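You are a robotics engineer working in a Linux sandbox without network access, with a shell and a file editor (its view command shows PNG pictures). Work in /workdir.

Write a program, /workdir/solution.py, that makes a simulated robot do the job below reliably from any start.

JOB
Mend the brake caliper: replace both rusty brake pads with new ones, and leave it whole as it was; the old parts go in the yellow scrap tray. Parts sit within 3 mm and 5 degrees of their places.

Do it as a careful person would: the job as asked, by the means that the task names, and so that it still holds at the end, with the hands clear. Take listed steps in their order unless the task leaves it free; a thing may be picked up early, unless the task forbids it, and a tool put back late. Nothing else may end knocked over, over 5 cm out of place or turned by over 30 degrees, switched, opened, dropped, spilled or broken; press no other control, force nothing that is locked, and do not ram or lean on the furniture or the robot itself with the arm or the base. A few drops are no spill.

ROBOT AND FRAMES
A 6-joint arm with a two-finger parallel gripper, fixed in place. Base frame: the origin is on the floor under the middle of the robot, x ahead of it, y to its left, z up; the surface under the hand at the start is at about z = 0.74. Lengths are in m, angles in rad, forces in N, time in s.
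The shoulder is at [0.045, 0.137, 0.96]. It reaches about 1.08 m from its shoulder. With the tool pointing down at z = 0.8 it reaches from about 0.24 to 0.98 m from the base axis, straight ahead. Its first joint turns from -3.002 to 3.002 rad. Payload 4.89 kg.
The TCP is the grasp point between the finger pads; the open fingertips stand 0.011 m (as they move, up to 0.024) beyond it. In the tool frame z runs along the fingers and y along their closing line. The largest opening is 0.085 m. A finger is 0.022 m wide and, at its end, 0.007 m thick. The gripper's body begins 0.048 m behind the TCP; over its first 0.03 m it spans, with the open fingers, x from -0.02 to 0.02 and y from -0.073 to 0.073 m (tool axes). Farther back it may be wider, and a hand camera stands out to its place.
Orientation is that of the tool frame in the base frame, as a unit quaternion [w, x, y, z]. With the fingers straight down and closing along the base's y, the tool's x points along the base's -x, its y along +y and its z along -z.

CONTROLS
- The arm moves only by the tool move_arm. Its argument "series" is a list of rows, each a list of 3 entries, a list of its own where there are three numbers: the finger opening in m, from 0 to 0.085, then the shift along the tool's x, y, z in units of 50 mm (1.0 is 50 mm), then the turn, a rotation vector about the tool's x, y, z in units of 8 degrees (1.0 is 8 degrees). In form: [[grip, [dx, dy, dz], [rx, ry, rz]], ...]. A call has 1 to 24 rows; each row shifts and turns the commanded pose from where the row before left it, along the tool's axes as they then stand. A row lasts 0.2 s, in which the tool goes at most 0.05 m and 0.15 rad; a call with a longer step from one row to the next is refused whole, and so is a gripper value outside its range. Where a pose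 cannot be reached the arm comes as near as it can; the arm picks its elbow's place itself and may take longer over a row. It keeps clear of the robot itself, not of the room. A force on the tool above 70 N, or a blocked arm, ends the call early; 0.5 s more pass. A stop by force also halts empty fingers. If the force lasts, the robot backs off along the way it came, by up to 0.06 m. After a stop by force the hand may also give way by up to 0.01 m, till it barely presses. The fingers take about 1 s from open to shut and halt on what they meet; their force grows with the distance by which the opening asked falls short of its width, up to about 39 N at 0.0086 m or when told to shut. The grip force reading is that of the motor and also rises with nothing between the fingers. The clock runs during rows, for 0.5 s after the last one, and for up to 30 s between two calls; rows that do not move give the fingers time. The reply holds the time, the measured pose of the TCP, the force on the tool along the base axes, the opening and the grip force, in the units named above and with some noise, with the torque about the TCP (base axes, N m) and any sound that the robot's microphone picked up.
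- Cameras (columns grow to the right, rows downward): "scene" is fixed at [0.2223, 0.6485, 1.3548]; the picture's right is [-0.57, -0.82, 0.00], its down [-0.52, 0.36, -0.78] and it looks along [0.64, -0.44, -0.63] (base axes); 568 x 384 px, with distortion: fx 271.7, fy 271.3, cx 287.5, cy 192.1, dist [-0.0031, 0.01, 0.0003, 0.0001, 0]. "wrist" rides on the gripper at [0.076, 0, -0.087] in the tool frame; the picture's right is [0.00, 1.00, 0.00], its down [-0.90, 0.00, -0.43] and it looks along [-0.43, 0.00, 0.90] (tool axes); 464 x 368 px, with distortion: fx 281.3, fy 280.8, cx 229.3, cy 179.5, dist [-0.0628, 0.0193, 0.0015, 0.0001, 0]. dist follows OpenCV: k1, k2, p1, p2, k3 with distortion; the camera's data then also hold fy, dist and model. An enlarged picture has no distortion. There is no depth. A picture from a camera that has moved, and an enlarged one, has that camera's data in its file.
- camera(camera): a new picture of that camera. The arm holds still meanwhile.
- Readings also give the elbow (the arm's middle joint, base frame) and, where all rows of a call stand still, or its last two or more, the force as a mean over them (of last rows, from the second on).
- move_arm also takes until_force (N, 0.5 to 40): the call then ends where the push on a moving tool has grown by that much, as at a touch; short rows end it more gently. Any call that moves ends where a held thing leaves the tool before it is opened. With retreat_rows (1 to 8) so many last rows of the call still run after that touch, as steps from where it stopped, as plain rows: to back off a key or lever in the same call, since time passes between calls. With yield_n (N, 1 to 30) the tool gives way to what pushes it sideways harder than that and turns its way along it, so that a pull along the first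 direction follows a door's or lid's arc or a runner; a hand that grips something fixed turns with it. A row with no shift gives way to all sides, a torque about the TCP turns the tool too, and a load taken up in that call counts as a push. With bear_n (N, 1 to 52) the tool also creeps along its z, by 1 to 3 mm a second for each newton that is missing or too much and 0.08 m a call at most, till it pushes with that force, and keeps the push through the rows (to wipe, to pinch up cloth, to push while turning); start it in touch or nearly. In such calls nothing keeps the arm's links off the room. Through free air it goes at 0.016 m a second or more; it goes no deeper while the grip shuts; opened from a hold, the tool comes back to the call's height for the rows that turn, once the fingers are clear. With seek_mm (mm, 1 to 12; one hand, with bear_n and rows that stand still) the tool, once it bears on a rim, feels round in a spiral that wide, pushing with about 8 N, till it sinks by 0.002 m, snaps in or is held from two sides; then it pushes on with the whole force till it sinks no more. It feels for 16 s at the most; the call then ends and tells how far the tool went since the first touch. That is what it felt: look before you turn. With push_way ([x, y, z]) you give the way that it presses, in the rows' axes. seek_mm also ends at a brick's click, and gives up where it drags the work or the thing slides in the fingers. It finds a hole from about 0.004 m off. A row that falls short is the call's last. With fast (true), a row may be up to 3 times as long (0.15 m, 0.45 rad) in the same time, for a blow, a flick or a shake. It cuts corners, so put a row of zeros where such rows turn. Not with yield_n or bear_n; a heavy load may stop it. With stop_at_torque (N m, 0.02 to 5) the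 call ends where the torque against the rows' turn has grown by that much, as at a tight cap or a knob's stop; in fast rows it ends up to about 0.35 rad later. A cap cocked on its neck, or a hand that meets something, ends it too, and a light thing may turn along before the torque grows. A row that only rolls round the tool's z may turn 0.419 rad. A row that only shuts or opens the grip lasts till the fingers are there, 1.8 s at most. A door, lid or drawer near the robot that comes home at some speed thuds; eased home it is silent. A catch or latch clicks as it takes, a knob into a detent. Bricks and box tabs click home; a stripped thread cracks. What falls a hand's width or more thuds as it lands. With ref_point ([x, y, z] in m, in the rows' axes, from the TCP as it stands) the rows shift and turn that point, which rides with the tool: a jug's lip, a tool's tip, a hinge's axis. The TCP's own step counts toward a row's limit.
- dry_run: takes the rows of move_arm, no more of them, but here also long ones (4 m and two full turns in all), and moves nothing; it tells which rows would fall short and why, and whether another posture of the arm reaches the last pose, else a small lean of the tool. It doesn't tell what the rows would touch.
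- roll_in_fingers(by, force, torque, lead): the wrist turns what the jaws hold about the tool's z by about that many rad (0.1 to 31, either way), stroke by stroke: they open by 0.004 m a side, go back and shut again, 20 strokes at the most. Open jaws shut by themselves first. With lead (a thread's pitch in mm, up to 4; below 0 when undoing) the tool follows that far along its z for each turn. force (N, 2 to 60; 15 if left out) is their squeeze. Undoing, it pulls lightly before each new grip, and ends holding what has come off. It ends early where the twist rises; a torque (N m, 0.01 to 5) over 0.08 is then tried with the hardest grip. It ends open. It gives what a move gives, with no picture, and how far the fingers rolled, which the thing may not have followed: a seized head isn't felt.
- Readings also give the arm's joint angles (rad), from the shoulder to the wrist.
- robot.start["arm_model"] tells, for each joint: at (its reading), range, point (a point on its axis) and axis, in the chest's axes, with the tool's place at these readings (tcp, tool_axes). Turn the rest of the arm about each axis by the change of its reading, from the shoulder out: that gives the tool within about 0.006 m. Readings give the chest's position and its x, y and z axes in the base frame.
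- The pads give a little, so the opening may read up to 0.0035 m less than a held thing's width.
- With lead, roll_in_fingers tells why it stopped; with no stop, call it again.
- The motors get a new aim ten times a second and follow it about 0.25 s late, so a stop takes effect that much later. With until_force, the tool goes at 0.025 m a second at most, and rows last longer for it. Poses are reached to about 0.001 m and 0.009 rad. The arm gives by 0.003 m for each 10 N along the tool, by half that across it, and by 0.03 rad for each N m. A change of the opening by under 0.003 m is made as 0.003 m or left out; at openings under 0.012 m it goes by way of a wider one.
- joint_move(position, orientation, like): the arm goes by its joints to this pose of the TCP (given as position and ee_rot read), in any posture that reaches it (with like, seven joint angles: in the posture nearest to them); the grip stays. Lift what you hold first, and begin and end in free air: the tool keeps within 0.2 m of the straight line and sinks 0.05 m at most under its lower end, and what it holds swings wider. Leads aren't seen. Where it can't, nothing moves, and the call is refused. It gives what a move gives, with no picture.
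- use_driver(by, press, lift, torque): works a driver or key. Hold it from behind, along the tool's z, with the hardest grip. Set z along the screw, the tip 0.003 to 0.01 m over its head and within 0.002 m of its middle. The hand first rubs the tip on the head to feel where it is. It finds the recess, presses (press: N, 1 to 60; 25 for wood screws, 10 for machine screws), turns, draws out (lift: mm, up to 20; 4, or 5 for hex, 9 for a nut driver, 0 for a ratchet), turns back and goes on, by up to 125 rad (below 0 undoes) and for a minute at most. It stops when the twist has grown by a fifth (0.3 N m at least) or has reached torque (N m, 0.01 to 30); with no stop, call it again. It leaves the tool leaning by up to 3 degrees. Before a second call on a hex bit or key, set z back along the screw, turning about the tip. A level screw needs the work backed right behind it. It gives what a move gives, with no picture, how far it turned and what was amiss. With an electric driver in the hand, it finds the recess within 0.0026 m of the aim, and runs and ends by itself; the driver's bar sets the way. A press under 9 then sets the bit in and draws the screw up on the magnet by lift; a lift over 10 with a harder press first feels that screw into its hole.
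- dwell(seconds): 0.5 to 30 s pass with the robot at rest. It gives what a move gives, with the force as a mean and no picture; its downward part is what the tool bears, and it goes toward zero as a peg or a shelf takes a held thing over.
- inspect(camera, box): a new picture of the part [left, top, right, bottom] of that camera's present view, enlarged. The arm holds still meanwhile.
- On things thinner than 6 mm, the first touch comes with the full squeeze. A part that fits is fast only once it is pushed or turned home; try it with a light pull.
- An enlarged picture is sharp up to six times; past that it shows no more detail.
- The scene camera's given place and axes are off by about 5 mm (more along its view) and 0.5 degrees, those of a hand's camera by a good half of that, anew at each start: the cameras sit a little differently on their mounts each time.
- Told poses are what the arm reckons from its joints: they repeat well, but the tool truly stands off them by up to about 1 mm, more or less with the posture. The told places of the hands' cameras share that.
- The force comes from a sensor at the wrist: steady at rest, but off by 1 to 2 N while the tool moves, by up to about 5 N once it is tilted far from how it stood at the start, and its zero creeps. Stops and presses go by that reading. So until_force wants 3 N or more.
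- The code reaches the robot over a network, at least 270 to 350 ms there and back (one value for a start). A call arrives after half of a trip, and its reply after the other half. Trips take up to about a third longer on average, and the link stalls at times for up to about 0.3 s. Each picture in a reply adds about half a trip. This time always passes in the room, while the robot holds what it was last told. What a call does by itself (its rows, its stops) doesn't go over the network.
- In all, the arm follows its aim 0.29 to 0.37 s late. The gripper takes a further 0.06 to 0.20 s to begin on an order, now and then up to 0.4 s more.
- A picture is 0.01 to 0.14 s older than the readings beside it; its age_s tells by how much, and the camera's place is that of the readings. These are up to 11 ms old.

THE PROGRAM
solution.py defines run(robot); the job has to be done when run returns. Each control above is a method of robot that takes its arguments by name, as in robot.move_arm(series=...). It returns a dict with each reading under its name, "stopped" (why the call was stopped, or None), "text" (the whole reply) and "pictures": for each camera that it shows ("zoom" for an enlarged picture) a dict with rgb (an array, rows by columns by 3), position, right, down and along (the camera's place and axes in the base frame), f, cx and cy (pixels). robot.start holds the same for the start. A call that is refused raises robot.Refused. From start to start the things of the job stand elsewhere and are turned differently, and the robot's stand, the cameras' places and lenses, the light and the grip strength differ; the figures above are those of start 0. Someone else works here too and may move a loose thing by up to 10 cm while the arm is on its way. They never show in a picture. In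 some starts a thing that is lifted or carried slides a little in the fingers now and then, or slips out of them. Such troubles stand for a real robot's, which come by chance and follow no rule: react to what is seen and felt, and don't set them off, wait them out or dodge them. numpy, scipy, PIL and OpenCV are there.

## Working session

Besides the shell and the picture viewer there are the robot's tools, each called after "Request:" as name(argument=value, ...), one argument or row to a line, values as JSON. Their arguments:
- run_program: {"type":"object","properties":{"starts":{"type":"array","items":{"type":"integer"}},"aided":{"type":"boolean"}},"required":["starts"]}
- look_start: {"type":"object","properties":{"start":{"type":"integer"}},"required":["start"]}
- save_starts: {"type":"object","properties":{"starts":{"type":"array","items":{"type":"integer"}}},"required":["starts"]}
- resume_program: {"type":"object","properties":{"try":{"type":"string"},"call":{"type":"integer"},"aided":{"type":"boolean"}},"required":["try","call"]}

Start 0 reads:
time: 0.0
position: [0.5881, 0.1935, 1.0367]
ee_rot: [0.001, 0.0, 1.0, -0.001]
contact_force: [0.0, 0.0, 0.0]
wrist_torque: [0.0, 0.0, 0.0]
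grip_width: 0.0852
gripper_force: 0.1
joint angles: [0.112, 0.159, 0.0, 1.674, 1.833, 1.573, 0.112]
elbow: [0.126, 0.014, 1.38]
chest position: [0.0, -0.0001, 0.96]
chest axes: [[1.0, 0.0, 0.0], [0.0, 1.0, 0.0], [0.0, 0.0, 1.0]]
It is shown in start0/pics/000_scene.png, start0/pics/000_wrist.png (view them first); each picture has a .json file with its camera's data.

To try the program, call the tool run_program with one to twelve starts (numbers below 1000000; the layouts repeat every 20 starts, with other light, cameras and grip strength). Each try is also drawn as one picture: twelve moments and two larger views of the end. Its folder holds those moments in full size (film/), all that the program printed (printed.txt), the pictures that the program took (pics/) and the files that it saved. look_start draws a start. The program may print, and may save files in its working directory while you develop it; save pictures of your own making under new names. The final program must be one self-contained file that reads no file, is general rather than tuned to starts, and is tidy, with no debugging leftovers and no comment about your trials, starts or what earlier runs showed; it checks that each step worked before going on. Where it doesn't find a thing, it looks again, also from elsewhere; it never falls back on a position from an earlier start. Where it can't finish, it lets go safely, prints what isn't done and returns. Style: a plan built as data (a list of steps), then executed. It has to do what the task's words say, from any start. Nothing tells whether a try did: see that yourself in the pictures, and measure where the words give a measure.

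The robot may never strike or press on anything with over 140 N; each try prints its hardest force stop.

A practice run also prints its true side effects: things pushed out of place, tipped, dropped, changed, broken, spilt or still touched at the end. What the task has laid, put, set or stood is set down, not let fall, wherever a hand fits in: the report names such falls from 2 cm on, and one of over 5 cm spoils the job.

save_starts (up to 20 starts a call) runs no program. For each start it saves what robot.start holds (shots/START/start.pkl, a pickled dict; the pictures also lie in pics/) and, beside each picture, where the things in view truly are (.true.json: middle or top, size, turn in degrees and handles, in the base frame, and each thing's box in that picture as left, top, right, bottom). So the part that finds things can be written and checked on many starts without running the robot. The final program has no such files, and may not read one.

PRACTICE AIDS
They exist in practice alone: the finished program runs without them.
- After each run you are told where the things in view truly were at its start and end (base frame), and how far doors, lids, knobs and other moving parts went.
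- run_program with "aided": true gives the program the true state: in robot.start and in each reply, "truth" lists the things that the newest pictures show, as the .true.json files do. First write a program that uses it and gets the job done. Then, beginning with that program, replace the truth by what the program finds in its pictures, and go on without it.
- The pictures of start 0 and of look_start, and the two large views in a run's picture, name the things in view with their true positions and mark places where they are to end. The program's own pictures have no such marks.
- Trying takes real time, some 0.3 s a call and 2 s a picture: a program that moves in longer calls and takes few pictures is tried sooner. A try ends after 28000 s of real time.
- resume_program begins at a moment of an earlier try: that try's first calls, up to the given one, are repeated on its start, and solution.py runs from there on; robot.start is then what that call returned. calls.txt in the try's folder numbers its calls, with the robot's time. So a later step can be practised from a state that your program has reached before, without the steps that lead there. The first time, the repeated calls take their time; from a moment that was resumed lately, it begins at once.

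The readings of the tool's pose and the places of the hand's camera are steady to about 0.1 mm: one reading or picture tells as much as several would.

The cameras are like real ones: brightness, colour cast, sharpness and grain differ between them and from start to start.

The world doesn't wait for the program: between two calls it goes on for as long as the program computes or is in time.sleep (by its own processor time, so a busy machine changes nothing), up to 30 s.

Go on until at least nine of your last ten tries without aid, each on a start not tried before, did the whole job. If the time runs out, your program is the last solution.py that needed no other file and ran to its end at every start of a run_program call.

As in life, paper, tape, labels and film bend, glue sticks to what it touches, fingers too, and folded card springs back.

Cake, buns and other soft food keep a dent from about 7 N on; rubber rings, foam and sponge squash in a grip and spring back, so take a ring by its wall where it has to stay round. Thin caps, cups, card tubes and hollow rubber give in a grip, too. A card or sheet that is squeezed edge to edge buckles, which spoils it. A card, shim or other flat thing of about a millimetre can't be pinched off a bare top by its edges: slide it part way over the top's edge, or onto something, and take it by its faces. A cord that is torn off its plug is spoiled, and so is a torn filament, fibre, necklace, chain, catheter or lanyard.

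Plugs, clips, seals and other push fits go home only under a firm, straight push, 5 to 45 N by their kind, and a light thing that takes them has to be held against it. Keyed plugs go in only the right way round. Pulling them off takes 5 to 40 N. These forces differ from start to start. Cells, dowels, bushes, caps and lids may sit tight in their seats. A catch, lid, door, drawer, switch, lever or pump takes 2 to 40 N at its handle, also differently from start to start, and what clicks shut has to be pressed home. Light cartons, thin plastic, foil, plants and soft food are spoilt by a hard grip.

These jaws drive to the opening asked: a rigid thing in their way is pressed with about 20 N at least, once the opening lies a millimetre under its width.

```bash
cd /workdir; ls -laR . | head -50; cat start0/pics/*.json; nproc; python3 -c "import cv2, scipy, numpy; print(cv2.__version__, scipy.__version__, numpy.__version__)"
```

```text
.:
total 16
drwxr-xr-x  4 agent agent 4096 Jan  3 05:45 .
drwxr-xr-x 22 root  root  4096 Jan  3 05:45 ..
drwxr-xr-x  2 agent agent 4096 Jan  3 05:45 pics
drwxr-xr-x  3 agent agent 4096 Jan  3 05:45 start0

./pics:
total 8
drwxr-xr-x 2 agent agent 4096 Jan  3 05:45 .
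drwxr-xr-x 4 agent agent 4096 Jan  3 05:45 ..

./start0:
total 12
drwxr-xr-x 3 agent agent 4096 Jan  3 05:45 .
drwxr-xr-x 4 agent agent 4096 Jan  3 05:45 ..
drwxr-xr-x 2 agent agent 4096 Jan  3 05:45 pics

./start0/pics:
total 600
drwxr-xr-x 2 agent agent   4096 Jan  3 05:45 .
drwxr-xr-x 3 agent agent   4096 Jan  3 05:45 ..
-rw-r--r-- 1 agent agent    275 Jan  1  1970 000_scene.json
-rw-r--r-- 1 agent agent 329807 Jan  1  1970 000_scene.png
-rw-r--r-- 1 agent agent    275 Jan  1  1970 000_wrist.json
-rw-r--r-- 1 agent agent 264594 Jan  1  1970 000_wrist.png
{"position": [0.2223, 0.6485, 1.3548], "right": [-0.5671, -0.8237, 0.0], "down": [-0.5183, 0.3568, -0.7772], "along": [0.6402, -0.4407, -0.6293], "f": 271.7, "cx": 287.5, "cy": 192.1, "fy": 271.3, "dist": [-0.0031, 0.01, 0.0003, 0.0001, 0], "model": "radial", "age_s": 0.026}{"position": [0.5121, 0.1936, 1.1225], "right": [0.0018, 1.0, -0.0029], "down": [0.9023, -0.0003, 0.4311], "along": [0.4311, -0.0035, -0.9023], "f": 281.3, "cx": 229.3, "cy": 179.5, "fy": 280.8, "dist": [-0.0628, 0.0193, 0.0015, 0.0001, 0], "model": "radial", "age_s": 0.037}2
4.12.0 1.16.1 2.3.5
```

View /workdir/start0/pics/000_scene.png

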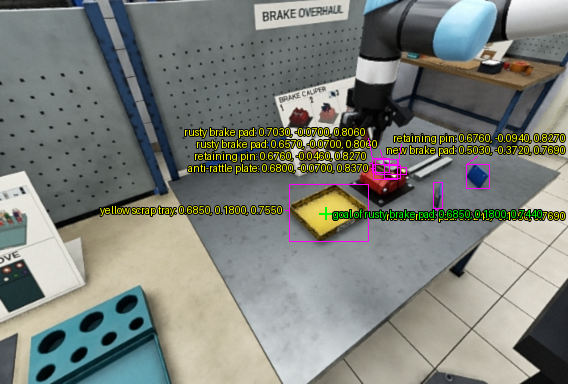

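View /workdir/start0/pics/000_wrist.png

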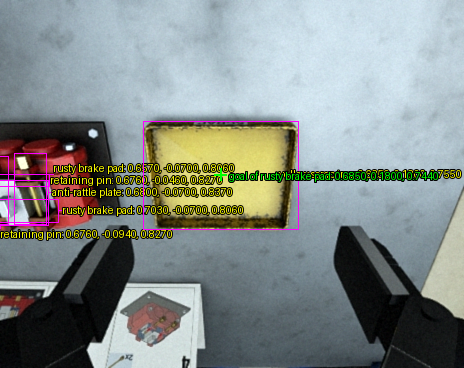

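Request:
save_starts(
  starts=[0,1,2,3,4,5,6,7,8,9,10,11,12,13,14,15,16,17,18,19],
)

```text
shots/0: start.pkl, pics/000_scene.true.json, pics/000_wrist.true.json
shots/1: start.pkl, pics/000_scene.true.json, pics/000_wrist.true.json
shots/2: start.pkl, pics/000_scene.true.json, pics/000_wrist.true.json
shots/3: start.pkl, pics/000_scene.true.json, pics/000_wrist.true.json
shots/4: start.pkl, pics/000_scene.true.json, pics/000_wrist.true.json
shots/5: start.pkl, pics/000_scene.true.json, pics/000_wrist.true.json
shots/6: start.pkl, pics/000_scene.true.json, pics/000_wrist.true.json
shots/7: start.pkl, pics/000_scene.true.json, pics/000_wrist.true.json
shots/8: start.pkl, pics/000_scene.true.json, pics/000_wrist.true.json
shots/9: start.pkl, pics/000_scene.true.json, pics/000_wrist.true.json
shots/10: start.pkl, pics/000_scene.true.json, pics/000_wrist.true.json
shots/11: start.pkl, pics/000_scene.true.json, pics/000_wrist.true.json
shots/12: start.pkl, pics/000_scene.true.json, pics/000_wrist.true.json
shots/13: start.pkl, pics/000_scene.true.json, pics/000_wrist.true.json
shots/14: start.pkl, pics/000_scene.true.json, pics/000_wrist.true.json
shots/15: start.pkl, pics/000_scene.true.json, pics/000_wrist.true.json
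shots/16: start.pkl, pics/000_scene.true.json, pics/000_wrist.true.json
shots/17: start.pkl, pics/000_scene.true.json, pics/000_wrist.true.json
shots/18: start.pkl, pics/000_scene.true.json, pics/000_wrist.true.json
shots/19: start.pkl, pics/000_scene.true.json, pics/000_wrist.true.json
```

```bash
cd /workdir; ls -R shots/0; cat shots/0/pics/000_scene.true.json; echo; python3 -c "
import pickle
d=pickle.load(open('shots/0/start.pkl','rb'))
for k,v in d.items():
    if k!='pictures': print(k, v)
for k,v in d['pictures'].items():
    print(k,{a:(b if a!='rgb' else b.shape) for a,b in v.items()})
"
```

```text
shots/0:
pics
start.pkl

shots/0/pics:
000_scene.json
000_scene.png
000_scene.true.json
000_wrist.json
000_wrist.png
000_wrist.true.json
{"time_s": 0.0, "things": [{"name": "new brake pad", "centre": [0.503, -0.372, 0.769], "size": [0.075, 0.015, 0.06], "yaw": 151.0, "tilt": 8, "foot_top_z": [0.739, 0.8], "box": [466, 164, 489, 188]}, {"name": "new brake pad", "centre": [0.524, -0.156, 0.769], "size": [0.075, 0.015, 0.06], "yaw": -60.0, "tilt": 8, "foot_top_z": [0.739, 0.8], "box": [433, 182, 442, 208]}, {"name": "anti-rattle plate", "centre": [0.68, -0.07, 0.837], "size": [0.062, 0.062, 0.031], "yaw": -90.0, "tilt": 0, "foot_top_z": [0.821, 0.852], "box": [375, 159, 397, 174]}, {"name": "retaining pin", "centre": [0.676, -0.046, 0.827], "size": [0.013, 0.015, 0.106], "yaw": -90.0, "tilt": 90, "foot_top_z": [0.819, 0.835], "box": [373, 164, 397, 179]}, {"name": "retaining pin", "centre": [0.676, -0.094, 0.827], "size": [0.013, 0.015, 0.106], "yaw": -90.0, "tilt": 90, "foot_top_z": [0.819, 0.835], "box": [397, 167, 406, 174]}, {"name": "rusty brake pad", "centre": [0.657, -0.07, 0.806], "size": [0.075, 0.008, 0.06], "yaw": -90.0, "tilt": 0, "foot_top_z": [0.776, 0.836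], "box": [384, 165, 400, 178]}, {"name": "rusty brake pad", "centre": [0.703, -0.07, 0.806], "size": [0.075, 0.008, 0.06], "yaw": 90.0, "tilt": 0, "foot_top_z": [0.776, 0.836], "box": [372, 158, 389, 172]}, {"name": "yellow scrap tray", "top": [0.685, 0.18, 0.744], "size": [0.184, 0.144], "yaw": -90.0}, {"name": "yellow scrap tray", "centre": [0.685, 0.18, 0.755], "size": [0.2, 0.16, 0.03], "yaw": -90.0, "tilt": 0, "foot_top_z": [0.74, 0.77], "box": [289, 184, 368, 241]}]}
stopped None
text time: 0.0
position: [0.5881, 0.1935, 1.0367]
ee_rot: [0.001, 0.0, 1.0, -0.001]
contact_force: [0.0, 0.0, 0.0]
wrist_torque: [0.0, 0.0, 0.0]
grip_width: 0.0852
gripper_force: 0.1
joint angles: [0.112, 0.159, 0.0, 1.674, 1.833, 1.573, 0.112]
elbow: [0.126, 0.014, 1.38]
chest position: [0.0, -0.0001, 0.96]
chest axes: [[1.0, 0.0, 0.0], [0.0, 1.0, 0.0], [0.0, 0.0, 1.0]]
time 0.0
position [0.5881, 0.1935, 1.0367]
ee_rot [0.001, 0.0, 1.0, -0.001]
contact_force [0.0, 0.0, 0.0]
wrist_torque [0.0, 0.0, 0.0]
grip_width 0.0852
gripper_force 0.1
joint angles [0.112, 0.159, 0.0, 1.674, 1.833, 1.573, 0.112]
elbow [0.126, 0.014, 1.38]
chest position [0.0, -0.0001, 0.96]
chest axes [[1.0, 0.0, 0.0], [0.0, 1.0, 0.0], [0.0, 0.0, 1.0]]
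arm_model {'at': [0.11153, 0.15865, 0.0, 1.67307, 1.83329, 1.57272, 0.11222], 'range': [[-2.96706, 2.96706], [-1.65806, 1.95477], [0.0, 0.0], [0.03491, 2.86234], [-1.15192, 4.76475], [-2.96706, 2.96706], [-3.05433, 3.05433]], 'point': [[0.06, 0.0, 0.0], [0.0447, 0.1371, 0.0], [0.0447, 0.1371, 0.0], [0.126, 0.0144, 0.4197], [0.5023, 0.0565, 0.3186], [0.4882, 0.1828, 0.3186], [0.5878, 0.1937, 0.2187]], 'axis': [[0.0, 0.0, 1.0], [-0.1112, 0.9938, 0.0], [0.0, 0.0, 0.0], [-0.1112, 0.9938, 0.0], [0.1112, -0.9938, 0.0], [-0.9938, -0.1112, -0.0016], [0.0018, -0.0018, -1.0]], 'slides': [False, False, False, False, False, False, False], 'tcp': [0.588, 0.1934, 0.0767], 'tool_axes': [[-1.0, 0.0008, -0.0018], [0.0008, 1.0, -0.0018], [0.0018, -0.0018, -1.0]]}
scene {'position': array([0.2223, 0.6485, 1.3548]), 'right': array([-0.5671, -0.8237,  0.    ]), 'down': array([-0.5183,  0.3568, -0.7772]), 'along': array([ 0.6402, -0.4407, -0.6293]), 'f': 271.7, 'cx': 287.5, 'cy': 192.1, 'fy': 271.3, 'dist': array([-0.0031,  0.01  ,  0.0003,  0.0001,  0.    ]), 'model': 'radial', 'age_s': 0.026, 'rgb': (384, 568, 3)}
wrist {'position': array([0.5121, 0.1936, 1.1225]), 'right': array([ 0.0018,  1.    , -0.0029]), 'down': array([ 9.023e-01, -3.000e-04,  4.311e-01]), 'along': array([ 0.4311, -0.0035, -0.9023]), 'f': 281.3, 'cx': 229.3, 'cy': 179.5, 'fy': 280.8, 'dist': array([-0.0628,  0.0193,  0.0015,  0.0001,  0.    ]), 'model': 'radial', 'age_s': 0.037, 'rgb': (368, 464, 3)}
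```

```bash
cd /workdir; python3 -c "
import pickle,numpy as np
from PIL import Image
for g in range(2):
  ims=[]
  for s in range(g*10,g*10+10):
    d=pickle.load(open(f'shots/{s}/start.pkl','rb'))
    im=d['pictures']['scene']['rgb']; print(s,im.shape,d['pictures']['wrist']['rgb'].shape,d['position'],d['pictures']['scene']['position'])
    ims.append(np.array(Image.fromarray(im).resize((568,384))))
  ims+= [ims[0]*0]*2
  Image.fromarray(np.vstack([np.hstack(ims[i*3:i*3+3]) for i in range(4)])).save(f'm{g}.png')
"
```

```text
0 (384, 568, 3) (368, 464, 3) [0.5881, 0.1935, 1.0367] [0.2223 0.6485 1.3548]
1 (384, 568, 3) (368, 464, 3) [0.4263, 0.2559, 1.0508] [0.2205 0.499  1.5137]
2 (384, 568, 3) (368, 464, 3) [0.5593, 0.0404, 1.1045] [0.052  0.4989 1.5143]
3 (384, 568, 3) (368, 464, 3) [0.5863, 0.2464, 1.1275] [0.4005 0.649  1.5137]
4 (384, 568, 3) (368, 464, 3) [0.5372, -0.2675, 1.1278] [ 0.4012 -0.5002  1.5137]
5 (384, 568, 3) (368, 464, 3) [0.2356, 0.4945, 1.0405] [0.4003 0.4997 1.5134]
6 (384, 568, 3) (368, 464, 3) [0.5347, 0.1673, 1.0769] [0.4001 0.4992 1.5136]
7 (384, 568, 3) (368, 464, 3) [0.5574, 0.162, 1.0412] [ 0.2226 -0.499   1.3549]
8 (384, 568, 3) (368, 464, 3) [0.0934, 0.5936, 1.0272] [0.2209 0.5014 1.5138]
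9 (384, 568, 3) (368, 464, 3) [0.5588, 0.0446, 1.0225] [0.052  0.6487 1.3544]
10 (384, 568, 3) (368, 464, 3) [0.4774, 0.2452, 1.05] [0.3993 0.6488 1.5138]
11 (384, 568, 3) (368, 464, 3) [0.4622, -0.2746, 1.0509] [ 0.0503 -0.6479  1.5142]
12 (384, 568, 3) (368, 464, 3) [0.3278, -0.4168, 1.0294] [ 0.4003 -0.4994  1.3536]
13 (384, 568, 3) (368, 464, 3) [0.0808, 0.4752, 1.0879] [0.3997 0.6493 1.5135]
14 (384, 568, 3) (368, 464, 3) [0.4977, 0.377, 1.1252] [0.4003 0.4987 1.5137]
15 (384, 568, 3) (368, 464, 3) [0.619, -0.0471, 1.1088] [0.0514 0.6481 1.5144]
16 (384, 568, 3) (368, 464, 3) [0.4767, -0.3761, 1.0626] [ 0.052  -0.4975  1.3554]
17 (384, 568, 3) (368, 464, 3) [0.1268, 0.419, 1.0741] [ 0.4013 -0.647   1.5155]
18 (384, 568, 3) (368, 464, 3) [0.5231, 0.2005, 1.0924] [ 0.2205 -0.6466  1.356 ]
19 (384, 568, 3) (368, 464, 3) [0.5391, -0.3164, 1.0636] [ 0.053  -0.4996  1.3551]
```

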